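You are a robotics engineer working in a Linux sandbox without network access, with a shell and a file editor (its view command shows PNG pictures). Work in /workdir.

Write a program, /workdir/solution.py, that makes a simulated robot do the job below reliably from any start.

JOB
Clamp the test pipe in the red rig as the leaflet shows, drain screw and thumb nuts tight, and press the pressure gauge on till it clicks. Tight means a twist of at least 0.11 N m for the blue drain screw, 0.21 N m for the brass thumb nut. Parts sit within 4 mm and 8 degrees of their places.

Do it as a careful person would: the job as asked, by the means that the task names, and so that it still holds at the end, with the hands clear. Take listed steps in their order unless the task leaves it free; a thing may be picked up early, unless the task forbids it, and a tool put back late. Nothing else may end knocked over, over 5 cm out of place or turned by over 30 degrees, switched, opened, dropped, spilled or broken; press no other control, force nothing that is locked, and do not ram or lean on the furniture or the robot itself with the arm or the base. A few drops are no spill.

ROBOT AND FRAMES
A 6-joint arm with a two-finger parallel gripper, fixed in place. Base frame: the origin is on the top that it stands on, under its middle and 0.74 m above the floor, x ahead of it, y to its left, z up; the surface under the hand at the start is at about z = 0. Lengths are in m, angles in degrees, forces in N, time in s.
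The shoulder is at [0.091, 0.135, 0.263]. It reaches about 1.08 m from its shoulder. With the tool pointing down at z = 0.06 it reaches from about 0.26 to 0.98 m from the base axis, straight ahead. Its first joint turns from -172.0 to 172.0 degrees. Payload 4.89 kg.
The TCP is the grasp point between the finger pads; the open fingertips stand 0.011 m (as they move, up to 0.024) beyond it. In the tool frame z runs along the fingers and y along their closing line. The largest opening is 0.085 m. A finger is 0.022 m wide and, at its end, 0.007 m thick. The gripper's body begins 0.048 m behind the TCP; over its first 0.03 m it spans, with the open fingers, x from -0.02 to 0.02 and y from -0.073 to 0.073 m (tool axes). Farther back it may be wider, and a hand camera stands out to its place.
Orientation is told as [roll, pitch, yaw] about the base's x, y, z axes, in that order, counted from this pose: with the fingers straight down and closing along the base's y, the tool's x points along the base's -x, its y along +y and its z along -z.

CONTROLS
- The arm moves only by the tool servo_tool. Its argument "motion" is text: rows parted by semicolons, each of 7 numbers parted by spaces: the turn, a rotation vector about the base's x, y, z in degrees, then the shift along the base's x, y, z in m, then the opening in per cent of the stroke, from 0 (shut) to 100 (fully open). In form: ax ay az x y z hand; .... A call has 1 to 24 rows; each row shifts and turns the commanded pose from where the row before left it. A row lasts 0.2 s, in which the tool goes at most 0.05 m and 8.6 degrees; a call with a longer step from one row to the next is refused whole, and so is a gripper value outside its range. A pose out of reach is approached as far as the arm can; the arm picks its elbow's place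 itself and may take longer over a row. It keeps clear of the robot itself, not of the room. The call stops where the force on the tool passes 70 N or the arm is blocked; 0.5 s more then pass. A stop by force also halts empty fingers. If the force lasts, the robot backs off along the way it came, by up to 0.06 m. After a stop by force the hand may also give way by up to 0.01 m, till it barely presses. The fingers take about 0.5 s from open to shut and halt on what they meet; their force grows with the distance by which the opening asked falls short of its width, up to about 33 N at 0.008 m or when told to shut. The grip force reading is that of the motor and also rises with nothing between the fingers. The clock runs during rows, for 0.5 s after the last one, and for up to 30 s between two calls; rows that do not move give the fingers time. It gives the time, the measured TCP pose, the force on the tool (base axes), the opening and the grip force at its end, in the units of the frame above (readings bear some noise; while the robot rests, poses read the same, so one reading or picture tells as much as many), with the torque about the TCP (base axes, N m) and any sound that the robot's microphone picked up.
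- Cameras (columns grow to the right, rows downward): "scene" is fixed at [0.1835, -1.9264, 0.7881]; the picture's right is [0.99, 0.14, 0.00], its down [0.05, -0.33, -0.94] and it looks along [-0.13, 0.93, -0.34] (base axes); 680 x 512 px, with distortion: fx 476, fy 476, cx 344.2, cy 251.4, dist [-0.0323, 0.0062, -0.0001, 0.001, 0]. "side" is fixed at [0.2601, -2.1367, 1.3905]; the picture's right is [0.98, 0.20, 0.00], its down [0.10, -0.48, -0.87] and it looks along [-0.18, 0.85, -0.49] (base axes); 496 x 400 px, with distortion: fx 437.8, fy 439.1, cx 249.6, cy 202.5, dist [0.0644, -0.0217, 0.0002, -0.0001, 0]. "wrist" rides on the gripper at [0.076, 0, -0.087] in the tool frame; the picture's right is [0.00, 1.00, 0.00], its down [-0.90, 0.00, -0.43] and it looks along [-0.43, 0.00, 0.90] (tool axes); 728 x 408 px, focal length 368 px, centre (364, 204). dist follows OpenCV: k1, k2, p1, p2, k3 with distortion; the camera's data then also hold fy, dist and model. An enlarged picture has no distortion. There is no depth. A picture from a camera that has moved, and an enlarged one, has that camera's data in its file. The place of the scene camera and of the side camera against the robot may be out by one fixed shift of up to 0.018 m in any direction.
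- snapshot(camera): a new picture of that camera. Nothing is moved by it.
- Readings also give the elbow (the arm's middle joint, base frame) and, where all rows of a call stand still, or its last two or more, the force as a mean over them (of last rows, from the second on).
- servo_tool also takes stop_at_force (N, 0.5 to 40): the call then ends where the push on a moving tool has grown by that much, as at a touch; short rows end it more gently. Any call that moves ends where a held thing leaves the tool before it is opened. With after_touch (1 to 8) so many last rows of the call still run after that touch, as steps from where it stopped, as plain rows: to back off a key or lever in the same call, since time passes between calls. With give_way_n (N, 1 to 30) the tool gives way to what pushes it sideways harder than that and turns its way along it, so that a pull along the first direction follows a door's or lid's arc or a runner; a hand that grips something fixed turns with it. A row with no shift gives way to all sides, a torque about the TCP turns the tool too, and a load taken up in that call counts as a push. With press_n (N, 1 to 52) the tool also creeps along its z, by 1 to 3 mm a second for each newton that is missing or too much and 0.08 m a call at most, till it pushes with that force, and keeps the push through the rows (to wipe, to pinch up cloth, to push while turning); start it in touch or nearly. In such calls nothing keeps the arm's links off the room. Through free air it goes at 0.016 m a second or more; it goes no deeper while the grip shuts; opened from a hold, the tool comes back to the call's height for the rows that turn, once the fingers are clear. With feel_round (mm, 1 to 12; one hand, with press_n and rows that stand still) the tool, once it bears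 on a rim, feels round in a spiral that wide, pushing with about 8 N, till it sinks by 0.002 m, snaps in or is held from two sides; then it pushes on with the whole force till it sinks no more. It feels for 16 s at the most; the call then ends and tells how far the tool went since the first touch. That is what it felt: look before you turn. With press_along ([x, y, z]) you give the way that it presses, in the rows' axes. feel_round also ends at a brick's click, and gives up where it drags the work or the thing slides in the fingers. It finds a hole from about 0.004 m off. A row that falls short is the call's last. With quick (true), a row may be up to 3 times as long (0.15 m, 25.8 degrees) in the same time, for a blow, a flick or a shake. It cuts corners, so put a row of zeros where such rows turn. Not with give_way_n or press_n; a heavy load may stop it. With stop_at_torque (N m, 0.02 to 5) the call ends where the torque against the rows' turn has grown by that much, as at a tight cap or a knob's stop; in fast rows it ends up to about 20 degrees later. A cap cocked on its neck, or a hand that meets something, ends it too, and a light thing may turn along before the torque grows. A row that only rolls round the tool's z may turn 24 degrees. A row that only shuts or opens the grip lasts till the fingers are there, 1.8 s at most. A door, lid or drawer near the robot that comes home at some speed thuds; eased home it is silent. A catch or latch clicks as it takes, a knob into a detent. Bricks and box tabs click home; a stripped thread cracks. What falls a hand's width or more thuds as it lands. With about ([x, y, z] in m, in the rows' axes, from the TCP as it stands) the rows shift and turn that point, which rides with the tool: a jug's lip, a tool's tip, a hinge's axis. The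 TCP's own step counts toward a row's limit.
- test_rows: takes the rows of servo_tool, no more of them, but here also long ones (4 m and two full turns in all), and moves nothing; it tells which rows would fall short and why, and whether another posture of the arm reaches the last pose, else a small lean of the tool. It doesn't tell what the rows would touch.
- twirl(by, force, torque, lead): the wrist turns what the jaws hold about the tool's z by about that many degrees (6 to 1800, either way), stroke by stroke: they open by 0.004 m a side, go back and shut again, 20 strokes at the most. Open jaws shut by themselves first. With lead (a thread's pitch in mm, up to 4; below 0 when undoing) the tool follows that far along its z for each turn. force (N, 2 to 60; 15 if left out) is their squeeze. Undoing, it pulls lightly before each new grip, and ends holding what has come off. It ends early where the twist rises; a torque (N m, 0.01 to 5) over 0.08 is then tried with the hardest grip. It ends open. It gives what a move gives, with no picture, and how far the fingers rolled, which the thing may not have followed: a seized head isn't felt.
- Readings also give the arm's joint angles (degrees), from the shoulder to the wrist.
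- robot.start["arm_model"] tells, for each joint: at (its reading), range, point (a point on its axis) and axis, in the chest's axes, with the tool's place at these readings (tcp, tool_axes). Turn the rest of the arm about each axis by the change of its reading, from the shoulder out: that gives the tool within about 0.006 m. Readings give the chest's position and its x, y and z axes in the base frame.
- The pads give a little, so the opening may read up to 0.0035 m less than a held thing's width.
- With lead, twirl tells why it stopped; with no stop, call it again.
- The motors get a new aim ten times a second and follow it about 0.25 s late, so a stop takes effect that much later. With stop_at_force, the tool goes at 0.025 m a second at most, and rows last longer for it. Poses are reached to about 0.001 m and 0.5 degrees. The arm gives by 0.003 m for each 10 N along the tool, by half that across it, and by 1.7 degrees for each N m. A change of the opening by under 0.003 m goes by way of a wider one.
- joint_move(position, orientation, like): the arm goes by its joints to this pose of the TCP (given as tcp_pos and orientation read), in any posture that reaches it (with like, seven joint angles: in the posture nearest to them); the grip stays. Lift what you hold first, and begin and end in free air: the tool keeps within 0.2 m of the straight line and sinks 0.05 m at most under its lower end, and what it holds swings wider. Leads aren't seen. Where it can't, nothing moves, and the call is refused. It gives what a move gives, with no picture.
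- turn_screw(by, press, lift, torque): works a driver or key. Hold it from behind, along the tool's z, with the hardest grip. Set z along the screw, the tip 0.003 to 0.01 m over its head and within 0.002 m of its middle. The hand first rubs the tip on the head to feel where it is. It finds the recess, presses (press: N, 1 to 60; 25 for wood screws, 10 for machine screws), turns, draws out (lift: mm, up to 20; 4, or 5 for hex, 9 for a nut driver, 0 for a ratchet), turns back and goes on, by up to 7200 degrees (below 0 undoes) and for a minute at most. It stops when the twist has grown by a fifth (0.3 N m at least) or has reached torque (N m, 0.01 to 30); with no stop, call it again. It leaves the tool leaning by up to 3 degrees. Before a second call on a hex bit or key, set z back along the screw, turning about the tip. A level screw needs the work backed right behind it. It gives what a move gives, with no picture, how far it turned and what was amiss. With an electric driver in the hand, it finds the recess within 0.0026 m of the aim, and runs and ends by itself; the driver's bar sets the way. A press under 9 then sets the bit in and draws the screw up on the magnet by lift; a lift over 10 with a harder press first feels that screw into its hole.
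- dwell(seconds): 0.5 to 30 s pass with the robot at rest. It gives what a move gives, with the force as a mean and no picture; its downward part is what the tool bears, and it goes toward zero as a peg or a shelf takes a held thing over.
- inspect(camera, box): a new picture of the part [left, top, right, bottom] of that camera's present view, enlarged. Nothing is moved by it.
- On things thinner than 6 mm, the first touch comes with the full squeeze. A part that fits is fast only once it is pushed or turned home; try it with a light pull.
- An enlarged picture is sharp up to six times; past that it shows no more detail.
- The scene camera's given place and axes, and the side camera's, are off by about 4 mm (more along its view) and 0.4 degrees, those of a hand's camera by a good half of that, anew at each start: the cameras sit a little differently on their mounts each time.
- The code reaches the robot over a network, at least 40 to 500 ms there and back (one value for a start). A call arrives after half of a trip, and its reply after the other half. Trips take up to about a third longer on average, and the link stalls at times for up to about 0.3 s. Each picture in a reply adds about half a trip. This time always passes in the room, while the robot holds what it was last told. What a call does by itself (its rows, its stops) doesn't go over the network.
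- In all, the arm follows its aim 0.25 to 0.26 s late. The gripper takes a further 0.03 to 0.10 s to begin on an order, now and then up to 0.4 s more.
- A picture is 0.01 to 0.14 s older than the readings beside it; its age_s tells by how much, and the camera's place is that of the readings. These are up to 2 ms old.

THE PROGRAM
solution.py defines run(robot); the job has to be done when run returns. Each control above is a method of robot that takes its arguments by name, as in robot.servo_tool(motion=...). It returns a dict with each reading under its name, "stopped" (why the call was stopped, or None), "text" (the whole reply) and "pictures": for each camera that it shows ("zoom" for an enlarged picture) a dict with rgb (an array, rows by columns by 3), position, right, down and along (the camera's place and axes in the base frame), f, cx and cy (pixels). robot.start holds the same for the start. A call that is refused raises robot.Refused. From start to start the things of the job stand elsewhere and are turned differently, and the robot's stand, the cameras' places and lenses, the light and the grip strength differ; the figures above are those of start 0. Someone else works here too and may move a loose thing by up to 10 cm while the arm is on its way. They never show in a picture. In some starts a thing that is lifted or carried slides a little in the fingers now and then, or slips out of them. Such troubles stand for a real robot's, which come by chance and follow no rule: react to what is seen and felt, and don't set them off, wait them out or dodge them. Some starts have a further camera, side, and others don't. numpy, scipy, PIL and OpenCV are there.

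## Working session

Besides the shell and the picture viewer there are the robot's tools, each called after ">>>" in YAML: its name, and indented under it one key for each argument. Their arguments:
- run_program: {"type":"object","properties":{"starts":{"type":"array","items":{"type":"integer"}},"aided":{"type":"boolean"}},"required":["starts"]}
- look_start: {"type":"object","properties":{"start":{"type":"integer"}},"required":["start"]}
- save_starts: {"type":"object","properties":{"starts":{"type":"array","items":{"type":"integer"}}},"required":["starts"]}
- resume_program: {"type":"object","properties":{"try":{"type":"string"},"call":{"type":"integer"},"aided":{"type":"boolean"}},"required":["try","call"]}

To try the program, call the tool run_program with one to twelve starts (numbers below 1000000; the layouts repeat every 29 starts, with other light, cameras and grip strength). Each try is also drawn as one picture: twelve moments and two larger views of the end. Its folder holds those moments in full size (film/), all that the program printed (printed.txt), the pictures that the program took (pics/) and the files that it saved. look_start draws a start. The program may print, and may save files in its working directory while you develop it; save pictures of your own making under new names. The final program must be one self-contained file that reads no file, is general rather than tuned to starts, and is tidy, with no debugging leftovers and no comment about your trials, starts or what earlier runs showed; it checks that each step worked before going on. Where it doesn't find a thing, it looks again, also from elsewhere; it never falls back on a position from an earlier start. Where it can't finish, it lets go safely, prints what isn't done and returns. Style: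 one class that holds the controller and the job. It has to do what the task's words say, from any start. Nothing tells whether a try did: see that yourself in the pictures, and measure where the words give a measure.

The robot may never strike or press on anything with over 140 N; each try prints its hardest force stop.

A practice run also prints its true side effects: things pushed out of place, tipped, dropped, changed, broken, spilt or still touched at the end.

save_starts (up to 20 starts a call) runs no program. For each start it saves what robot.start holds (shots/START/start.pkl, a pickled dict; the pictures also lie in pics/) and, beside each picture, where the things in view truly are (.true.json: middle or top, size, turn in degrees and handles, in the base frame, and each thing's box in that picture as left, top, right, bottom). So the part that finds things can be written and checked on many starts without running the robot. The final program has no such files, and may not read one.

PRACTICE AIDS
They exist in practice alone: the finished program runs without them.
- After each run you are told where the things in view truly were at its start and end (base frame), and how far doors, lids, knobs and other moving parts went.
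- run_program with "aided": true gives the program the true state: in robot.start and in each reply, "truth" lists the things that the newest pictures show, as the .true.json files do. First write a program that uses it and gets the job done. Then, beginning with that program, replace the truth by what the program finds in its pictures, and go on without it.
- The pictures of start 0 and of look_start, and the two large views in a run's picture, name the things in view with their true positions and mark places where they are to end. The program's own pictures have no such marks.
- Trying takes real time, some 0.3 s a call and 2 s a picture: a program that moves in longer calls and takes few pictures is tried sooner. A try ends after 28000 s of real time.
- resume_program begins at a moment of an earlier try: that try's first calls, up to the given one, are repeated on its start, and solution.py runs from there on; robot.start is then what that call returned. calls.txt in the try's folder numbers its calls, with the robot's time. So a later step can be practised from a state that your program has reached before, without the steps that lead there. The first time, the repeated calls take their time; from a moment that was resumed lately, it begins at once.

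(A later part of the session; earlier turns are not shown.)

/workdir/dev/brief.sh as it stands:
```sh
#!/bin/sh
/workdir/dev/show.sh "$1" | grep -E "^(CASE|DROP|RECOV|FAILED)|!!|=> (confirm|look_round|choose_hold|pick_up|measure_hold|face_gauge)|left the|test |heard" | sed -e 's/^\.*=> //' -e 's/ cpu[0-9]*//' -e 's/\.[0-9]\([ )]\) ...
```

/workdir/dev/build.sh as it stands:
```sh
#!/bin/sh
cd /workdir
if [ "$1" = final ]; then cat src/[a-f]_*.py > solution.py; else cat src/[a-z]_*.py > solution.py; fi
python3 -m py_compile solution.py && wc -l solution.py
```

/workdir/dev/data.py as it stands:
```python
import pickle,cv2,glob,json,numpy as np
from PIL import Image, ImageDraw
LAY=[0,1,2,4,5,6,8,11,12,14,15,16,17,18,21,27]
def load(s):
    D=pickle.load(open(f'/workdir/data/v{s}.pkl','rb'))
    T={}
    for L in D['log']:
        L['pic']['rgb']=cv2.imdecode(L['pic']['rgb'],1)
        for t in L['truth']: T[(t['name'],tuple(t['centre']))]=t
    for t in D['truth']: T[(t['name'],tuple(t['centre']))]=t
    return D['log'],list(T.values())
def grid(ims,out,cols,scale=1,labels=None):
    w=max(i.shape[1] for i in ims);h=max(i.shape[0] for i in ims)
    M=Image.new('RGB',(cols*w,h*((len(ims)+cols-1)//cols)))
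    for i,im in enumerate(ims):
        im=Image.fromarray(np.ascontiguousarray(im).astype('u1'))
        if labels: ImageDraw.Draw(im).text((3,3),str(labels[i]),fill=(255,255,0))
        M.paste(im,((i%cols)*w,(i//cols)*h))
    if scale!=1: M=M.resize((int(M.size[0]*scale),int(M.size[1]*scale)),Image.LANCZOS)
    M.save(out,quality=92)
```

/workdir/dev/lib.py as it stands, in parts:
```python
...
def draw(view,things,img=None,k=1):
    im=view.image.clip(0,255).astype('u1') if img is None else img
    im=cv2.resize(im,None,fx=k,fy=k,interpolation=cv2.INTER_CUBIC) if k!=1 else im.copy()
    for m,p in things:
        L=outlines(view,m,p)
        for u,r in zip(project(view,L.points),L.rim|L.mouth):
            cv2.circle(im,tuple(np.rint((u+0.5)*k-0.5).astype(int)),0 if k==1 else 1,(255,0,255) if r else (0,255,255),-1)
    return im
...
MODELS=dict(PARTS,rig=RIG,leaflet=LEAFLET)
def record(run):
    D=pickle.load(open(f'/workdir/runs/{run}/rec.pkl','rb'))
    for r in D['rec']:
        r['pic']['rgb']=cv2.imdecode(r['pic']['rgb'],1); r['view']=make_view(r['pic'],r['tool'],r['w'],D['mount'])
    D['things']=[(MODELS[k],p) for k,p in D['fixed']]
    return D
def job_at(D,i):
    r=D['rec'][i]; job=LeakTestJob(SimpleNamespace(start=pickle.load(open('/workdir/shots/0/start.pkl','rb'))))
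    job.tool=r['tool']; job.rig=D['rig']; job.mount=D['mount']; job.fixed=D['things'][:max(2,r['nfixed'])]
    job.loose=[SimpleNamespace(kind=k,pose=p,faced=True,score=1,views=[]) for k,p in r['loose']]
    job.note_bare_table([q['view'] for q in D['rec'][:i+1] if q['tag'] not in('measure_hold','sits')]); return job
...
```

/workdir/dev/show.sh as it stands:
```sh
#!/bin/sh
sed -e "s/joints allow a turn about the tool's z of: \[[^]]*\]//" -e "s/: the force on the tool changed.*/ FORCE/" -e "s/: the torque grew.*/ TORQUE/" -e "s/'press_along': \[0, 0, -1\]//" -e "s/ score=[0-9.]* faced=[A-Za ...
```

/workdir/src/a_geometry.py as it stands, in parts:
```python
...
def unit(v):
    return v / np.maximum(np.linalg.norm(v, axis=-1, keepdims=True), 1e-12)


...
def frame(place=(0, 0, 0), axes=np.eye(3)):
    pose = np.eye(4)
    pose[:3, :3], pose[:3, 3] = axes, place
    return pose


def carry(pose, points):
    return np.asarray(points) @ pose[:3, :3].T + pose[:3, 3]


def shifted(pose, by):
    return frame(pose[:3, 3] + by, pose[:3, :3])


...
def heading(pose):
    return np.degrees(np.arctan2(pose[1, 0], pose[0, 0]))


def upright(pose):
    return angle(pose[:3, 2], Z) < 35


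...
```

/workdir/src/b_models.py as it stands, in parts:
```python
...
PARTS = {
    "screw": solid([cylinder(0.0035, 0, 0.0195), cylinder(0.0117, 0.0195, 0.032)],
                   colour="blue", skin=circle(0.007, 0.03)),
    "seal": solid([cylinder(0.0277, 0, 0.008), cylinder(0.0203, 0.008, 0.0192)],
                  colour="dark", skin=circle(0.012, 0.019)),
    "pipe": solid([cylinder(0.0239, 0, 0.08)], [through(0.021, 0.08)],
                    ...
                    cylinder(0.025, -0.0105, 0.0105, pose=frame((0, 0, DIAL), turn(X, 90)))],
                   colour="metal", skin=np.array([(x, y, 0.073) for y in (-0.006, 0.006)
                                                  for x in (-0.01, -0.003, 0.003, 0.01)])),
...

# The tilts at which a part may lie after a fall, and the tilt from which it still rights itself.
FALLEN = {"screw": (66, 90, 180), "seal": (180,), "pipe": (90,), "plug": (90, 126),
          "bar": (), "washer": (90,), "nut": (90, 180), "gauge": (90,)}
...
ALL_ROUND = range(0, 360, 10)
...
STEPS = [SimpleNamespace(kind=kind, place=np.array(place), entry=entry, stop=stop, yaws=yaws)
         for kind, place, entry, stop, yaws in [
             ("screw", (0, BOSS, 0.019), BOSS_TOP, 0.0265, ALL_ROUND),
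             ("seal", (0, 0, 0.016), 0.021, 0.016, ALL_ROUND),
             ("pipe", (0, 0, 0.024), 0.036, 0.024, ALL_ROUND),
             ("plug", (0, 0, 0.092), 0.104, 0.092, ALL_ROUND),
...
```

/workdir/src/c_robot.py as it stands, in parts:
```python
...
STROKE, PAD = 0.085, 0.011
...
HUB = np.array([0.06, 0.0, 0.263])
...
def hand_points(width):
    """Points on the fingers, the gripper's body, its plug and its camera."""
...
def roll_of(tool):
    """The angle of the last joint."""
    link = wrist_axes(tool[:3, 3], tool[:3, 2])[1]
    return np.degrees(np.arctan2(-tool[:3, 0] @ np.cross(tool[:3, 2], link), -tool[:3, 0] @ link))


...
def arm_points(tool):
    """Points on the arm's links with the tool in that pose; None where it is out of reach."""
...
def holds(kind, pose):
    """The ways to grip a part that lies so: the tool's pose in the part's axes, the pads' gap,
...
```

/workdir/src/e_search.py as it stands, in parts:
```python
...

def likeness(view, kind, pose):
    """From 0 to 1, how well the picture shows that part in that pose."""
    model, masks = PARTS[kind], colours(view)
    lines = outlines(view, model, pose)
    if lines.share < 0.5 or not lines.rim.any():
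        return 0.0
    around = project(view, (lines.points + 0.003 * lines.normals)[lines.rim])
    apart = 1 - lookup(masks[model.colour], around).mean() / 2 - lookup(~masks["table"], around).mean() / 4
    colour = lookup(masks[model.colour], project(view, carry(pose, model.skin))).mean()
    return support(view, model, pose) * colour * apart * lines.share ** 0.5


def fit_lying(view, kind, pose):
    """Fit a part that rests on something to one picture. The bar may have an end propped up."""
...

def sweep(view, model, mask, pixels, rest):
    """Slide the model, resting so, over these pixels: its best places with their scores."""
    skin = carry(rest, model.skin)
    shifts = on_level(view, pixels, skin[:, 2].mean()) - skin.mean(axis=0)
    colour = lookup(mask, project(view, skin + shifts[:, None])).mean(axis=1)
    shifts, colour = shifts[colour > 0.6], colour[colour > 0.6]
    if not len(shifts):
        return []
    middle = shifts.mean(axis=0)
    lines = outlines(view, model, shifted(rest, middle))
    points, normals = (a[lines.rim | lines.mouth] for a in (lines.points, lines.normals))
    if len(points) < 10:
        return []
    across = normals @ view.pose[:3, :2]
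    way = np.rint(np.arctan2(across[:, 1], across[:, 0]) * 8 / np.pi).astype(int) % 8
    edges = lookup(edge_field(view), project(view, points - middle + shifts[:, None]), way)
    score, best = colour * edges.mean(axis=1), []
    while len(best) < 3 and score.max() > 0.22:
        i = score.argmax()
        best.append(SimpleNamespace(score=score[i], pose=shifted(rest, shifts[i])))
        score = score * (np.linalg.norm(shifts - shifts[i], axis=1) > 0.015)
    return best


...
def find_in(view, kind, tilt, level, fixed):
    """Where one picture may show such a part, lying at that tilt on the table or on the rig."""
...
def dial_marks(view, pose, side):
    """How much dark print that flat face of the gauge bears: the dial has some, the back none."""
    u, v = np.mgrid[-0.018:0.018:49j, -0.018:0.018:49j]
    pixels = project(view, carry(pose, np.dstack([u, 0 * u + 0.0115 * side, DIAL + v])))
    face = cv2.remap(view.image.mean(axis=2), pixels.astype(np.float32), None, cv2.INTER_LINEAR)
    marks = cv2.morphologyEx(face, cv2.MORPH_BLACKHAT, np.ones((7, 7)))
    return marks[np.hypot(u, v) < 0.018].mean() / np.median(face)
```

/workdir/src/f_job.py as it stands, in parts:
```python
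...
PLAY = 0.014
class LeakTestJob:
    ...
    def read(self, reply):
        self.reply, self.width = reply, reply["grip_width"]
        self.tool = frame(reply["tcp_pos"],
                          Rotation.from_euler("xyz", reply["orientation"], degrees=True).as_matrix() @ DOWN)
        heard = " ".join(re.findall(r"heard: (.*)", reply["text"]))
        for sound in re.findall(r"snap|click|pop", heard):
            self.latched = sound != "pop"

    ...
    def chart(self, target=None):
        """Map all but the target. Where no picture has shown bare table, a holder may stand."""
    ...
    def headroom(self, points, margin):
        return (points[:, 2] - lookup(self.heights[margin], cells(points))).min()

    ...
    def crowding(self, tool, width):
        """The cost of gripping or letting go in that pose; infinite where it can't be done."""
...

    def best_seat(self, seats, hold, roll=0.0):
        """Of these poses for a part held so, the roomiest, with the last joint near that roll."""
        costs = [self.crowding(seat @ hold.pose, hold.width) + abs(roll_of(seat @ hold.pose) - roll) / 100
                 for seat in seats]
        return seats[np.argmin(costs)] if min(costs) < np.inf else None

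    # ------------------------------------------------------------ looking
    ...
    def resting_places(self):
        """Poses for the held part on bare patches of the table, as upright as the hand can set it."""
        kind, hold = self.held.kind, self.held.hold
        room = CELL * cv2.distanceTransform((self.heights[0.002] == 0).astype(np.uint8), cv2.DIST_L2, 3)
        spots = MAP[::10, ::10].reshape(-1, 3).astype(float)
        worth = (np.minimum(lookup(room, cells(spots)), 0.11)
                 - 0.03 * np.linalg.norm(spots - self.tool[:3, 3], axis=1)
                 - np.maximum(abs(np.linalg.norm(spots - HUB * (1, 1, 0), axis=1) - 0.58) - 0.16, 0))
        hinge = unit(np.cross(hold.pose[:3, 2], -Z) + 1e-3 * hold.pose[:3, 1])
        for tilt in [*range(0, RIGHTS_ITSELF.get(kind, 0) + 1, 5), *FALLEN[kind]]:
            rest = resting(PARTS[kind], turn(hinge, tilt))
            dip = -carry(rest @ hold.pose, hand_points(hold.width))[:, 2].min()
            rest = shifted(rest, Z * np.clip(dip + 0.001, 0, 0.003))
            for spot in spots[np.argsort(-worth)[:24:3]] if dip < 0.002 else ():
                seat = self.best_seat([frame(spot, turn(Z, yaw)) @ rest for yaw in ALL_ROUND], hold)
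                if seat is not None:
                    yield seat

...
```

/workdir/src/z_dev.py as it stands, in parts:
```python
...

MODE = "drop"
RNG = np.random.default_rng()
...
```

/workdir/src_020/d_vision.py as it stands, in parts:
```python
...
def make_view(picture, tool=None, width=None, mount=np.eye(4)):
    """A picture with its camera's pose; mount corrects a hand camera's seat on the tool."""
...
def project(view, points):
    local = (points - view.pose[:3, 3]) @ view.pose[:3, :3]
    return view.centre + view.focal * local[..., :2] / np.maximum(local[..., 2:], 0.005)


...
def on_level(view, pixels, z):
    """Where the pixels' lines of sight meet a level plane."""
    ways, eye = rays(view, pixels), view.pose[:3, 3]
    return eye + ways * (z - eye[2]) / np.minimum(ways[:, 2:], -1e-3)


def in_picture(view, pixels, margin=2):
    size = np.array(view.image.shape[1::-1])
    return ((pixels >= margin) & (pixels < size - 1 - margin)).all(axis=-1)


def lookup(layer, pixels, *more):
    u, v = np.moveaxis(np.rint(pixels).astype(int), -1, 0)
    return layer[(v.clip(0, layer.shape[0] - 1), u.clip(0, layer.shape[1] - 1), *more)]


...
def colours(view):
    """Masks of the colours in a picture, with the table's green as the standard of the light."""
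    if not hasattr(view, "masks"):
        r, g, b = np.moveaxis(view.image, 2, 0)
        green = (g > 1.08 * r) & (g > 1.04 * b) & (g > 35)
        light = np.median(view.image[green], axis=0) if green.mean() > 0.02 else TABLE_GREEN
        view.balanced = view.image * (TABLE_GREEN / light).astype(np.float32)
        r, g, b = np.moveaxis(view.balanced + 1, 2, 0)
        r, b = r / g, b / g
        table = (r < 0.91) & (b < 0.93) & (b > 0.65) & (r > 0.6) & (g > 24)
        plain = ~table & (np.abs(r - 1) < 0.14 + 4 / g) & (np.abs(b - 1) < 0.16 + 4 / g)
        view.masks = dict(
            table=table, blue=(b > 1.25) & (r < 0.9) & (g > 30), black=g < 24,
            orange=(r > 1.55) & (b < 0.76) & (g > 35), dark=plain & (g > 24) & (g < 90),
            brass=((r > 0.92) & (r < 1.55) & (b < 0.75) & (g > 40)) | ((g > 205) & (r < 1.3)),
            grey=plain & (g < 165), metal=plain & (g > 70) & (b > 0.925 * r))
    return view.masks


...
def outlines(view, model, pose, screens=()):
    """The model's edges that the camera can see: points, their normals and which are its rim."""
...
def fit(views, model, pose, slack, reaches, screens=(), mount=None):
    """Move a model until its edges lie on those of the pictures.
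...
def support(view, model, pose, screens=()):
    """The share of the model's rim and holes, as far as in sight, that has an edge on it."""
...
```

```bash
cd /workdir; export OMP_NUM_THREADS=1 OPENBLAS_NUM_THREADS=1; cat > dev/t17.py <<'E'
from lib import *
from PIL import Image
D=record('021_start10')
ims=[]
for i,r in enumerate(D['rec']):
    if r['kind']=='gauge' and r['tag']=='confirm':
        v=r['view']; p=[p for k,p in r['loose'] if k=='gauge'][0]
        L=outlines(v,PARTS['gauge'],p); m=colours(v)
        pose = fit([v], PARTS['gauge'], p, (0.01, 0.01, 0.0002, 0.1, 0.1, 10), (0.003, 0.002, 0.001))
        print(i,L.share,support(v,PARTS['gauge'],pose),lookup(m['metal'],project(v,carry(pose,PARTS['gauge'].skin))).mean(),likeness(v,'gauge',pose), lookup(v.balanced,project(v,carry(pose,PARTS['gauge'].skin))).round().tolist())
        ims.append(draw(v,[(PARTS['gauge'],pose)]))
        if len(ims)==2: break
D=record('021_start13')
for i,r in enumerate(D['rec']):
    if r['kind']=='gauge' and r['tag']=='look_at':
        v=r['view']; p=[p for k,p in r['loose'] if k=='gauge']
        if not p: continue
        pose=fit_lying(v,'gauge',p[0])
        print(i,support(v,PARTS['gauge'],pose),dial_marks(v,pose,1),dial_marks(v,pose,-1))
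        ims.append(draw(v,[(PARTS['gauge'],pose)]))
        if len(ims)==4: break
Image.fromarray(np.vstack([np.hstack(ims[:2]),np.hstack(ims[2:4])])).save('view/a.png')
E
python3 dev/t17.py; dev/show.sh runs/021_start13/log.txt | awk '/^CASE gauge/{p=1} p' | head -24 | cut -c1-220
```

```text
11 1.0 0.7407407407407407 0.125 0.09259259259259259 [[83.0, 80.0, 76.0], [58.0, 54.0, 51.0], [77.0, 73.0, 68.0], [98.0, 94.0, 88.0], [91.0, 88.0, 86.0], [67.0, 64.0, 62.0], [78.0, 74.0, 69.0], [98.0, 94.0, 89.0]]
18 1.0 0.7222222222222222 0.125 0.09027777777777778 [[84.0, 81.0, 77.0], [60.0, 57.0, 53.0], [75.0, 70.0, 66.0], [98.0, 94.0, 88.0], [94.0, 90.0, 88.0], [68.0, 65.0, 61.0], [79.0, 75.0, 69.0], [100.0, 95.0, 89.0]]
9 0.7638888888888888 0.059400644 0.03944531
10 0.7972972972972973 0.0034738935 0.0082429135
CASE gauge
fetch gauge [1] 0
.face_gauge {gauge (624.7 -334.1 0.0)y145 t0.0}
 #26 t56 servo20 (718.8 -310.2 168.0) o [-37.7 -1.1 -99.3] j 73.0 F [0.4 0.0 0.6] T [-0.02 0.01 0.0] w85.3 g0
 #27 look 9 look_at
 #29 t61 servo19 (568.2 -445.5 138.0) o [45.8 56.8 -59.5] j -5.0 F [0.0 0.2 0.4] T [-0.01 0.0 -0.01] w85.3 g0
 #30 look 10 look_at
.=> face_gauge None {gauge (624.7 -334.1 0.0)y145 t0.0} cpu16
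.choose_hold {gauge (624.7 -334.1 0.0)y145 t0.0} [1] 0 [0]
.=> choose_hold {(0.0 0.0 63.6)y-0 t180.0 width=0.024 lean=0.000 offset=0 cost=0.305} aside cpu16
 #32 t66 servo18 (624.5 -332.4 133.7) o [-0.2 -0.1 -35.3] j -6.9 F [0.4 0.0 -1.2] T [0.02 0.01 -0.04] w85.3 g0
.confirm {gauge (624.7 -334.1 0.0)y145 t0.0}
 #33 look 11 confirm
.=> confirm True {gauge (624.7 -334.0 0.0)y143 t0.0} TRUE [((624.0 -335.0 0.5) 145.0 0)] cpu17
.choose_hold {gauge (624.7 -334.0 0.0)y143 t0.0} [1] 0 [0]
.=> choose_hold {(0.0 0.0 63.6)y-0 t180.0 width=0.024 lean=0.000 offset=0 cost=0.303} aside cpu17
.pick_up {gauge (624.7 -334.0 0.0)y143 t0.0} {(0.0 0.0 63.6)y-0 t180.0 width=0.024 lean=0.000 offset=0 cost=0.303}
 #34 t68 servo1 (625.0 -334.5 133.7) o [0.1 0.1 -36.6] j -5.8 F [-1.1 0.2 0.3] T [0.03 -0.02 -0.01] w37.9 g0
 #35 t72 servo15 {stop_at_force: 5} (625.5 -335.0 63.0) o [0.1 0.1 -36.6] j -5.8 F [-0.2 0.4 -0.2] T [0.0 0.03 -0.01] w37.9 g0
 #36 t72 servo1 (625.5 -335.1 63.1) o [0.1 0.2 -37.1] j -5.3 F [-0.49 -0.16 0.41] T [-0.03 0.02 -0.01] w23.8 g34
 #37 t74 servo3 {stop_at_force: 15} (624.2 -335.6 75.1) u12.0 o [0.1 0.1 -37.1] j -5.4 F [0.0 -0.2 -1.3] T [0.03 -0.01 0.01] w23.8 g35
.=> pick_up True cpu17
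.set_aside
 #39 t77 servo10 (540.3 -470.0 158.5) u95.4 o [-0.1 -0.3 -59.8] j 4.0 F [-0.39 -0.51 -1.46] T [-0.02 -0.03 0.0] w23.8 g35
```

View /workdir/view/a.png

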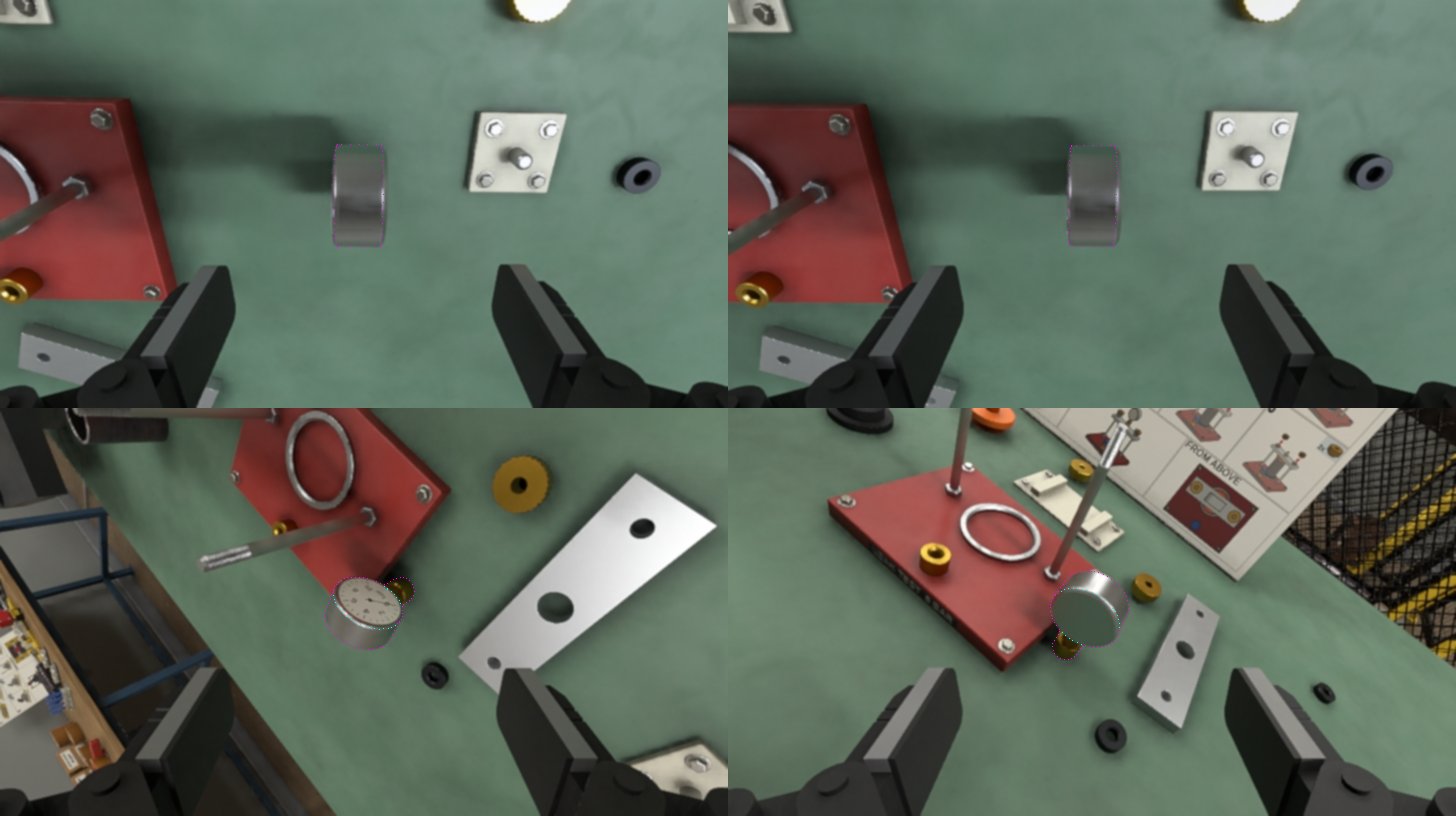

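```bash
cd /workdir; export OMP_NUM_THREADS=1 OPENBLAS_NUM_THREADS=1; cat > dev/t17.py <<'E'
from lib import *
D=record('021_start13')
job=job_at(D,11)
part=[p for p in job.loose if p.kind=='gauge'][0]
step=STEPS[-1]
seat=frame(carry(job.rig,step.place),job.rig[:3,:3])
job.chart(part)
print(job.rig, job.fixed[1][1])
for h in holds('gauge',part.pose):
    if h.width<0.03 and h.lean<25:
        t=seat@h.pose
        pts=carry(t, np.vstack([hand_points(h.width), hand_points(min(h.width + PLAY, STROKE))]))
        a=arm_points(t); a2=arm_points(shifted(t,0.1*Z))
        print(round(h.lean),job.crowding(part.pose@h.pose,h.width),job.crowding(t,h.width),round(roll_of(t)),job.headroom(pts,0),a is not None and job.headroom(a,0.02), a2 is not None and job.headroom(a2,0.02))
E
python3 dev/t17.py; grep -n "faced" runs/021_start13/log.txt | head -8 | cut -c1-200
```

```text
[[ 0.7054  0.7088  0.      0.5735]
 [-0.7088  0.7054 -0.     -0.2327]
 [-0.      0.      1.      0.    ]
 [ 0.      0.      0.      1.    ]] [[ 0.6803  0.733   0.      0.7933]
 [-0.733   0.6803 -0.      0.0001]
 [-0.      0.      1.      0.    ]
 [ 0.      0.      0.      1.    ]]
0 inf 0 7 0.12354393904987471 0.10800000119209291 0.10800000119209291
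0 0.3 inf -173 0.12354395657990136 False False
10 inf 0 8 0.113575870534178 0.10800000119209291 0.10800000119209291
10 inf inf -174 0.11357588787978967 False False
10 inf 0 6 0.11357588787978967 0.10800000119209291 0.10800000119209291
10 0 inf -172 0.113575870534178 False False
20 inf 0 8 0.14446139656587684 0.10800000119209291 0.10800000119209291
20 inf inf -174 0.14446140517914924 False False
20 inf 0 6 0.10738438096944408 0.10800000119209291 0.10800000119209291
20 0 inf -172 0.10738437542477802 False False
22:=> survey None       {kind=screw pose=(529.1 40.7 0.0)y1 t0.0 score=0.639 faced=False}
23:      {kind=seal pose=(444.3 -84.9 0.0)y0 t0.0 score=0.849 faced=False}
24:      {kind=pipe pose=(314.0 -153.9 0.0)y7 t0.0 score=0.743 faced=False}
25:      {kind=plug pose=(567.0 -20.3 0.1)y3 t0.0 score=0.650 faced=False}
26:      {kind=bar pose=(736.0 -333.2 0.6)y51 t1.7 score=0.774 faced=False}
27:      {kind=washer pose=(648.4 -405.1 0.0)y-0 t0.0 score=0.670 faced=False}
28:      {kind=washer pose=(910.7 -367.3 0.0)y-0 t0.0 score=0.658 faced=False}
29:      {kind=nut pose=(716.6 -262.8 0.0)y-1 t0.0 score=0.744 faced=False}
```

```bash
cd /workdir; for s in 0 7 10; do echo "=== $s"; dev/show.sh runs/021_start$s/log.txt | grep -B9 -m1 "left the" | cut -c1-200; done; echo; dev/brief.sh runs/021_start3/log.txt 170 | awk '/^CASE (gauge|screw)/{p=1;n=0;print;next} /^CASE/{p=0} p&&n++<16'
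```

```text
=== 0
.=> pick_up True cpu48
RECOVERED seal
set_aside
 #199 t305 servo10 (477.2 48.2 126.3) u94.5 o [-0.2 0.2 -10.1] j -1.8 F [0.54 0.57 -0.45] T [0.01 0.01 -0.02] w40.2 g33
.measure_hold
 #200 look 31 measure_hold
.=> measure_hold None in tool (-1.8 0.2 32.2) tilt -0.3 was (-1.3 0.0 31.8) base (478.9 48.0 94.1)y30 t0.6 TRUE [((478.0 48.0 95.0) -155.0 1)] cpu48
 #201 t306 servo2 (480.7 51.1 46.6) u14.4 o [0.4 -0.1 -9.6] j -2.1 F [-0.4 0.2 -0.3] T [-0.03 -0.01 0.02] w40.2 g33
 #202 t308 servo11 {stop_at_force: 3} (480.1 49.5 44.3) u12.2 o [0.3 -0.3 -9.6] j -2.3 F [-0.5 -3.6 11.1] T [-0.01 0.15 0.07] w14.7 g2 stopped in row 5 FORCE
.!! set_aside RuntimeError(the seal has left the fingers)
=== 7
 #1052 test would fall short: row 11 12 13 14 15 16 17 18 19 (row 11: the arm would meet the robots body; short by 0.027 m and 9.0 degrees; no clear posture reaches the last pose from here; it does wi
 #1053 test would fall short: row 11 12 13 14 15 16 17 18 19 20 (row 11: the arm would meet the robots body; short by 0.006 m and 2.0 degrees; no clear posture reaches the last pose from here; it does
 #1054 test would fall short: row 12 13 14 15 16 17 18 19 20 21 (row 12: the arm would meet the robots body; short by 0.028 m and 9.0 degrees; no clear posture reaches the last pose from here; it does
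 #1055 test would fall short: row 12 13 14 15 16 17 18 19 20 21 (row 12: the arm would meet the robots body; short by 0.028 m and 9.0 degrees; no clear posture reaches the last pose from here; it does
 #1057 t861 servo16 (68.1 -557.8 133.2) u95.0 o [-0.2 -42.7 -119.5] j 17.6 F [-0.04 0.43 0.39] T [0.04 -0.02 0.01] w24.9 g37
..measure_hold
 #1058 look 77 measure_hold
..=> measure_hold None in tool (15.6 -0.1 37.2) tilt -42.2 was (15.7 0.0 37.5) base (61.2 -569.6 95.3)y-120 t0.5 TRUE [((60.0 -571.0 94.5) -135.0 3)] cpu377
 #1059 t863 servo2 (65.6 -558.6 54.5) u16.5 o [0.1 -42.1 -120.3] j 18.1 F [0.1 -0.5 1.5] T [0.03 -0.03 0.02] w0.2 g28
..!! set_aside RuntimeError(the screw has left the fingers)
=== 10
.pick_up {pipe (342.4 -55.5 -0.0)y1 t0.0} {(0.0 0.0 69.3)y150 t180.0 width=0.049 lean=0.000 offset=0 cost=0.008}
 #614 t1046 servo1 (342.9 -55.8 138.6) o [0.1 -0.1 -29.3] j -9.6 F [-0.8 0.8 -0.8] T [-0.01 0.02 -0.04] w62.5 g0
 #615 t1049 servo14 {stop_at_force: 5} (342.3 -54.2 67.3) o [0.1 0.0 -29.3] j -9.4 F [0.9 0.2 -0.9] T [0.01 0.01 -0.02] w62.5 g0
 #616 t1050 servo1 (343.1 -55.0 70.1) o [0.1 -0.1 -29.3] j -9.5 F [0.1 0.3 -0.3] T [-0.02 -0.01 0.0] w62.5 g0
 #617 t1052 servo1 (343.4 -54.3 70.1) o [-0.2 0.0 -29.3] j -9.0 F [-0.2 0.0 1.2] T [-0.03 -0.04 0.01] w47.9 g24
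 #618 t1053 servo3 {stop_at_force: 15} (342.7 -55.6 82.9) u12.8 o [-0.2 0.0 -29.3] j -9.3 F [-0.4 -0.1 -2.5] T [0.03 -0.02 -0.03] w47.9 g24
.=> pick_up True cpu169
DROP pipe
 #619 t1054 servo3 (342.1 -56.6 172.4) u102.3 o [-0.2 0.0 -29.3] j -9.6 F [-1.2 -1.1 0.7] T [-0.02 -0.04 0.03] w38.2 g0
FAILED pipe the pipe has left the fingers

CASE gauge
face_gauge None {gauge (728 -368 0)y-171 t0.0}
hold width=0.024 lean=0.000 cost=0.119} direct
confirm True {gauge (729 -367 0)y-170 t0.0} TRUE [((728 -367 0) -171 0)]
hold width=0.024 lean=0.000 cost=0.002} direct
pick_up True
DROP gauge
 #122 t255 heard: thud
look_round None {gauge (780 -292 10)y27 t90.0}[90] TRUE [((796 -326 16) 29 94)]
hold width=0.050 lean=79.999 cost=39.802} aside
confirm True {gauge (779 -293 10)y27 t90.0} TRUE [((796 -326 16) 29 94)]
hold width=0.050 lean=79.995 cost=39.532} aside
pick_up True
measure_hold None in tool (51 -0 23) tilt -80 was (50 -0 23) base (599 -511 106)y40 t90 TRUE [((622 -540 111) 43 95)]
look_round None {gauge (596 -512 10)y43 t90.0}[90 90] TRUE [((624 -538 12) 44 90)]
hold width=0.050 lean=80.001 cost=17.346} aside
confirm True {gauge (597 -512 10)y44 t90.0} TRUE [((624 -538 12) 44 90)]
CASE screw
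hold width=0.025 lean=0.000 cost=1.187} direct
confirm True {screw (214 -269 0)y1 t0.0} TRUE [((215 -269 0) 125 0)]
hold width=0.025 lean=0.000 cost=1.001} direct
pick_up True
DROP screw
 #438 t851 heard: thud
 #442 test would fall short: row 18 19 20 21 22 (row 18: the arm would meet the robots body; short by 0.011 m and 16 degrees; no clear posture reaches the last pose from 
 #443 test would fall short: row 17 18 19 20 21 22 (row 17: the arm would meet the robots body; short by 0.003 m and 4 degrees; no clear posture reaches the last pose fro
 #444 test would fall short: row 18 19 20 21 22 23 (row 18: the arm would meet the robots body; short by 0.003 m and 3 degrees; no clear posture reaches the last pose fro
 #445 test would fall short: row 19 20 21 22 23 (row 19: the arm would meet the robots body; short by 0.009 m and 15 degrees; no clear posture reaches the last pose from 
 #446 test would fall short: row 19 20 21 22 23 (row 19: the arm would meet the robots body; short by 0.006 m and 10 degrees; no clear posture reaches the last pose from 
 #447 test would fall short: row 20 21 22 23 (row 20: the arm would meet the robots body; short by 0.008 m and 23 degrees; no clear posture reaches the last pose from her
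 #448 test would fall short: row 20 21 22 23 (row 20: the arm would meet the robots body; short by 0.003 m and 10 degrees; no clear posture reaches the last pose from her
 #449 test would fall short: row 21 22 23 (row 21: joint 1 at its end (1 is at the shoulder); short by 0.01 m and 10 degrees; no clear posture reaches the last pose from 
 #450 test would fall short: row 20 21 22 23 (row 20: joint 1 at its end (1 is at the shoulder); short by 0.003 m and 4 degrees; no clear posture reaches the last pose fr
 #451 test would fall short: row 21 22 23 24 (row 21: joint 1 at its end (1 is at the shoulder); short by 0.003 m and 4 degrees; no clear posture reaches the last pose fr
```

```bash
cd /workdir; export OMP_NUM_THREADS=1 OPENBLAS_NUM_THREADS=1; cat > dev/t17.py <<'E'
from lib import *
from PIL import Image
ims=[]; keep=[]
for run in ('021_start9','021_start7','021_start3','021_start0'):
    D=record(run); n=0
    for i,r in enumerate(D['rec']):
        T=[t for t in r['truth'] or [] if t['name']=='pressure gauge' and t['tilt']>60]
        if r['kind']=='gauge' and T and r['tag']=='look_at' and n<2:
            v=r['view']; c=project(v,np.array(T[0]['centre'])); 
            if not in_picture(v,c,40): continue
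            n+=1
            F=find_in(v,'gauge',90,0,D['things'][:2])
            print(run,i,T[0]['centre'],T[0]['yaw'],T[0]['tilt'],[(f.pose[:2,3].round(3),round(heading(f.pose)),round(f.score,2)) for f in F])
            im=draw(v,[(PARTS['gauge'],f.pose) for f in F[:1]],k=2); u,w=(2*c).astype(int)
            im=np.pad(im,((200,200),(200,200),(0,0)))[w+50:w+350,u+50:u+350]; ims.append(im)
            keep.append((run,i,r['pic'],r['tool'],r['w'],D['mount'],D['fixed'][:2],T[0]))
pickle.dump(keep,open('/workdir/data/lying_gauge.pkl','wb'))
ims+=[ims[0]*0]*(8-len(ims))
Image.fromarray(np.vstack([np.hstack(ims[:4]),np.hstack(ims[4:8])])).save('view/a.png')
E
python3 dev/t17.py;  dev/brief.sh runs/021_start10/log.txt 190 | awk '/^CASE (nut)/{p=1;n=0;print;next} /^CASE/{p=0} p&&n++<16'
```

```text
021_start9 12 [0.482, -0.524, 0.012] -13.0 90 [(array([ 0.425, -0.53 ]), 111, np.float64(0.34)), (array([ 0.503, -0.465]), -22, np.float64(0.28)), (array([ 0.472, -0.459]), -1, np.float64(0.27))]
021_start9 13 [0.482, -0.524, 0.012] -13.0 90 [(array([ 0.536, -0.508]), -85, np.float64(0.51)), (array([ 0.447, -0.478]), 48, np.float64(0.48)), (array([ 0.462, -0.568]), 156, np.float64(0.4))]
021_start7 19 [0.241, -0.464, 0.021] -13.0 84 []
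021_start7 20 [0.241, -0.464, 0.021] -13.0 84 []
021_start3 25 [0.796, -0.326, 0.016] 29.0 94 [(array([ 0.783, -0.289]), 22, np.float64(0.4)), (array([ 0.802, -0.392]), 179, np.float64(0.36)), (array([ 0.852, -0.323]), -74, np.float64(0.27))]
021_start3 26 [0.796, -0.326, 0.016] 29.0 94 [(array([ 0.781, -0.293]), 27, np.float64(0.5)), (array([ 0.855, -0.379]), -132, np.float64(0.31)), (array([ 0.862, -0.315]), -59, np.float64(0.28))]
021_start0 35 [0.725, -0.478, 0.012] 157.0 90 [(array([ 0.7  , -0.506]), 145, np.float64(0.49)), (array([ 0.694, -0.427]), 44, np.float64(0.41)), (array([ 0.784, -0.47 ]), -95, np.float64(0.33)), (array([ 0.753, -0.414]), -24, np.float64(0.3))]
021_start0 36 [0.725, -0.478, 0.012] 157.0 90 [(array([ 0.701, -0.423]), 36, np.float64(0.43)), (array([ 0.693, -0.499]), 132, np.float64(0.39)), (array([ 0.792, -0.483]), -108, np.float64(0.35)), (array([ 0.763, -0.42 ]), -22, np.float64(0.27))]
CASE nut
hold width=0.030 lean=0.000 cost=0.001} direct
confirm True {nut (821 -250 -0)y1 t0.0} TRUE [((821 -251 0) 71 0) ((865 -376 0) -60 0)]
hold width=0.030 lean=0.000 cost=0.000} direct
pick_up True
DROP nut
 #413 t722 heard: thud
look_round None {nut (866 -374 0)y-0 t0.0}[0 180 90] {kind=nut (840 -171 14)y27 t90 score=0.464 faced=False}[90] TRUE [((833 -176 15) 117 90) ((865 -376 0) -60 0)]
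..!! choose_hold RuntimeError(the hand has no room to grip the nut)
.!! fetch RuntimeError(the hand has no room to grip the nut)
FAILED nut the hand has no room to grip the nut
```

View /workdir/view/a.png

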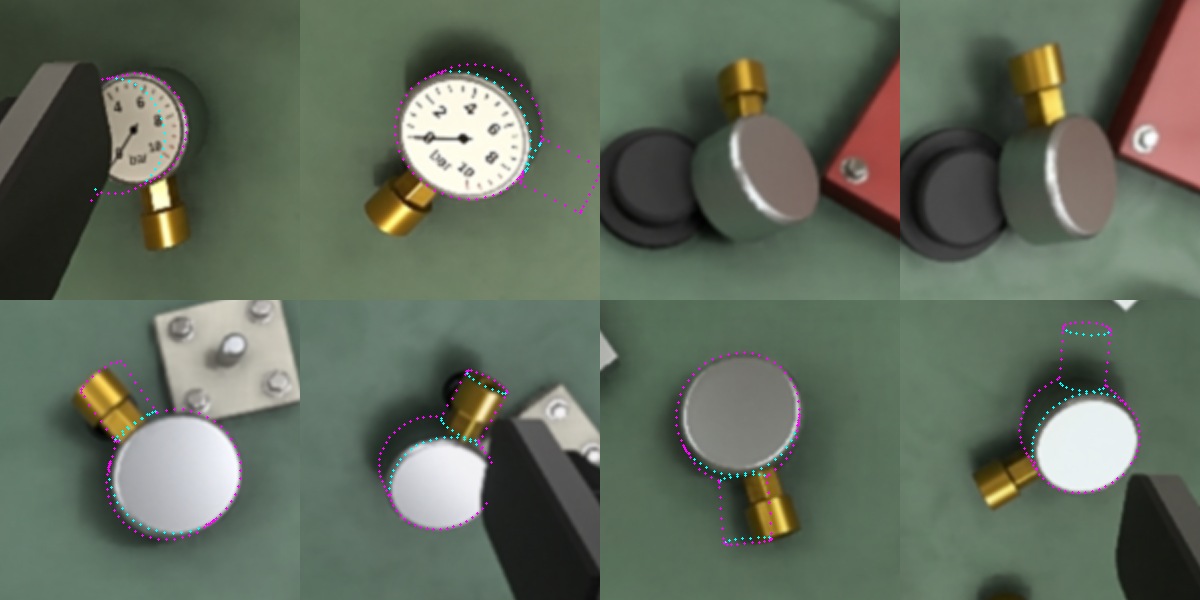

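```bash
cd /workdir; export OMP_NUM_THREADS=1 OPENBLAS_NUM_THREADS=1; python3 - <<'E'
import re
def sub(f,a,b):
    s=open(f).read(); assert s.count(a)==1,(f,a,s.count(a)); open(f,'w').write(s.replace(a,b))
sub('src/b_models.py','''                   colour="metal", skin=np.array([(x, y, 0.073)''','''                   colour="steel", skin=np.array([(x, y, 0.073)''')
sub('src/d_vision.py','''            grey=plain & (g < 165), metal=plain & (g > 70) & (b > 0.925 * r))''','''            grey=plain & (g < 165), steel=plain & (g > 45), metal=plain & (g > 70) & (b > 0.925 * r))''')
sub('src/e_search.py','''def likeness(view, kind, pose):''','''def tint(view, kind, pose, shifts):
    """For each shift of the pose, how well the picture shows the part's colours there."""
    def share(colour, points):
        return lookup(colours(view)[colour], project(view, carry(pose, points) + shifts[:, None])).mean(axis=1)

    coupling = share("brass", COUPLING) if kind == "gauge" and not upright(pose) else 1
    return share(PARTS[kind].colour, PARTS[kind].skin) * coupling


def likeness(view, kind, pose):''')
sub('src/e_search.py','''    colour = lookup(masks[model.colour], project(view, carry(pose, model.skin))).mean()
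    return support(view, model, pose) * colour * apart * lines.share ** 0.5''','''    return support(view, model, pose) * tint(view, kind, pose, np.zeros((1, 3)))[0] * apart * lines.share ** 0.5''')
sub('src/e_search.py','''def sweep(view, model, mask, pixels, rest):
    """Slide the model, resting so, over these pixels: its best places with their scores."""
    skin = carry(rest, model.skin)
    shifts = on_level(view, pixels, skin[:, 2].mean()) - skin.mean(axis=0)
    colour = lookup(mask, project(view, skin + shifts[:, None])).mean(axis=1)
''','''def sweep(view, kind, pixels, rest):
    """Slide a part, resting so, over these pixels: its best places with their scores."""
    model = PARTS[kind]
    skin = carry(rest, model.skin).mean(axis=0)
    shifts = on_level(view, pixels, skin[2]) - skin
    colour = tint(view, kind, rest, shifts)
''')
sub('src/e_search.py','sweep(view, model, mask, pixels, rest)','sweep(view, kind, pixels, rest)')
sub('src/b_models.py','''
# The tilts at which''','''COUPLING = np.array([(x, 0, z) for x in (-0.004, 0.004) for z in (0.003, 0.008, 0.013, 0.018)])

# The tilts at which''')
sub('src/f_job.py','''    def best_seat(self, seats, hold, roll=0.0):
        """Of these poses for a part held so, the roomiest, with the last joint near that roll."""
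        costs = [self.crowding(seat @ hold.pose, hold.width) + abs(roll_of(seat @ hold.pose) - roll) / 100
                 for seat in seats]
        return seats[np.argmin(costs)] if min(costs) < np.inf else None
''','''    def best_seat(self, seats, hold, roll):
        """Of these poses for a part held so, the roomiest and handiest, or None.

        It is handy where the last joint is near that roll, a leaning tool points away from the
        robot, and a lying part's top points towards it.
        """
        def cost(seat):
            tool, out = seat @ hold.pose, unit((seat[:3, 3] - HUB) * (1, 1, 0))
            return (self.crowding(tool, hold.width) + abs(roll_of(tool) - roll) / 100
                    + 3 * out @ (seat[:3, 2] - tool[:3, 2]))

        best = min(seats, key=cost)
        return best if cost(best) < np.inf else None
''')
sub('src/f_job.py','''for yaw in ALL_ROUND], hold)''','''for yaw in ALL_ROUND], hold, 90)''')
E
cat > dev/t18.py <<'E'
from lib import *
for run,i,pic,tool,w,mount,fixed,T in pickle.load(open('/workdir/data/lying_gauge.pkl','rb')):
    v=make_view(pic,tool,w,mount); fixed=[(MODELS[k],p) for k,p in fixed]
    F=find_in(v,'gauge',90,0,fixed)
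    print(run,i,T['centre'],T['yaw'],T['tilt'],[(carry(f.pose,0.038*Z).round(3),round(heading(f.pose)),float(round(f.score,2))) for f in F])
E
python3 dev/t18.py; cat dev/t7.py
```

```text
021_start9 12 [0.482, -0.524, 0.012] -13.0 90 [(array([ 0.481, -0.526,  0.01 ]), 168, 0.39)]
021_start9 13 [0.482, -0.524, 0.012] -13.0 90 [(array([ 0.48 , -0.532,  0.01 ]), 168, 0.35)]
021_start7 19 [0.241, -0.464, 0.021] -13.0 84 []
021_start7 20 [0.241, -0.464, 0.021] -13.0 84 []
021_start3 25 [0.796, -0.326, 0.016] 29.0 94 [(array([ 0.797, -0.324,  0.01 ]), 37, 0.51)]
021_start3 26 [0.796, -0.326, 0.016] 29.0 94 [(array([ 0.798, -0.327,  0.01 ]), 27, 0.48)]
021_start0 35 [0.725, -0.478, 0.012] 157.0 90 [(array([ 0.723, -0.477,  0.011]), 154, 0.48)]
021_start0 36 [0.725, -0.478, 0.012] 157.0 90 [(array([ 0.726, -0.477,  0.01 ]), 157, 0.38)]
from lib import *
RG=pickle.load(open('/workdir/data/rigs.pkl','rb'))
for s in map(int,sys.argv[1:]):
    log,T=load(s); rig,mount=RG[s]; V=views_of(log,mount); t0=time.time()
    leaf=pickle.load(open(f'/workdir/data/surv{s}.pkl','rb'))[0]; out=[]
    for k in PARTS:
        F=parts_in(V[:7],k,[(RIG,rig),(LEAFLET,leaf)],False)
        tp=[true_pose(t) for t in T if KIND[t['name']]==k]; o=''
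        for f in F[:len(tp)+2]:
            e=min(np.linalg.norm(f.pose[:3,3]-p[:3,3]) for p in tp)
            o+=('+' if e<0.012 else '-')+'%.0f'%(100*f.score)+('(%.0f)'%(e*1e3) if 0.0025<e<0.012 else '')
        out.append(k+o)
    print(s,' '.join(out),'%.0fs'%(time.time()-t0),flush=True)
```

```bash
cd /workdir; export OMP_NUM_THREADS=1 OPENBLAS_NUM_THREADS=1; ls data | tr '\n' ' '; (python3 dev/t7.py 0 1 2 3 4 5 6 7 8 9 10 11 12 13 > /tmp/a.txt 2>&1 & python3 dev/t7.py 14 15 16 17 18 19 20 21 22 23 24 25 26 27 28 > /tmp/b.txt 2>&1; wait); cat /tmp/a.txt /tmp/b.txt | cut -c1-200
```

```text
hand.pkl lying_gauge.pkl rig3.pkl rigs.pkl surv0.pkl surv1.pkl surv11.pkl surv12.pkl surv14.pkl surv15.pkl surv16.pkl surv17.pkl surv18.pkl surv2.pkl surv21.pkl surv27.pkl surv4.pkl surv5.pkl surv6.pkl surv8.pkl v0.pkl v1.pkl v11.pkl v12.pkl v14.pkl v15.pkl v16.pkl v17.pkl v18.pkl v2.pkl v21.pkl v27.pkl v4.pkl v5.pkl v6.pkl v8.pkl 0 screw+55 seal+68 pipe+83 plug+63 bar+79 washer+86+82 nut+67+62 gauge+80 12s
1 screw+63 seal+85 pipe+80 plug+59 bar+73-28 washer+84+79 nut+86+81 gauge 17s
2 screw+71 seal+82 pipe+83 plug+66 bar+71-31-29 washer+86+82 nut+83+69 gauge+71 17s
Traceback (most recent call last):
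  File "/workdir/dev/t7.py", line 4, in <module>
    log,T=load(s); rig,mount=RG[s]; V=views_of(log,mount); t0=time.time()
          ~~~~^^^
  File "/workdir/dev/data.py", line 5, in load
    D=pickle.load(open(f'/workdir/data/v{s}.pkl','rb'))
                  ~~~~^^^^^^^^^^^^^^^^^^^^^^^^^^^^^^^^
FileNotFoundError: [Errno 2] No such file or directory: '/workdir/data/v3.pkl'
14 screw+67 seal+84 pipe+67 plug+71 bar+61 washer+68+54 nut+69+69 gauge+59 17s
15 screw+69 seal+81 pipe+51 plug+68 bar+86 washer+78+58 nut+84+83 gauge+67 16s
16 screw+62 seal+76 pipe+83 plug+60 bar+77 washer+83+75 nut+74+59 gauge+52 15s
17 screw+57 seal+83 pipe+61 plug+62 bar+82 washer+86+75 nut+81+31 gauge+47 13s
18 screw+71 seal+88 pipe plug+59 bar+64 washer+75+72 nut+79+61 gauge+69 11s
Traceback (most recent call last):
  File "/workdir/dev/t7.py", line 4, in <module>
    log,T=load(s); rig,mount=RG[s]; V=views_of(log,mount); t0=time.time()
          ~~~~^^^
  File "/workdir/dev/data.py", line 5, in load
    D=pickle.load(open(f'/workdir/data/v{s}.pkl','rb'))
                  ~~~~^^^^^^^^^^^^^^^^^^^^^^^^^^^^^^^^
FileNotFoundError: [Errno 2] No such file or directory: '/workdir/data/v19.pkl'
```

```bash
cd /workdir; sed -i 's/^MODE = "drop"/MODE = "job"/' src/z_dev.py; dev/build.sh
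```

```text
1542 solution.py
```

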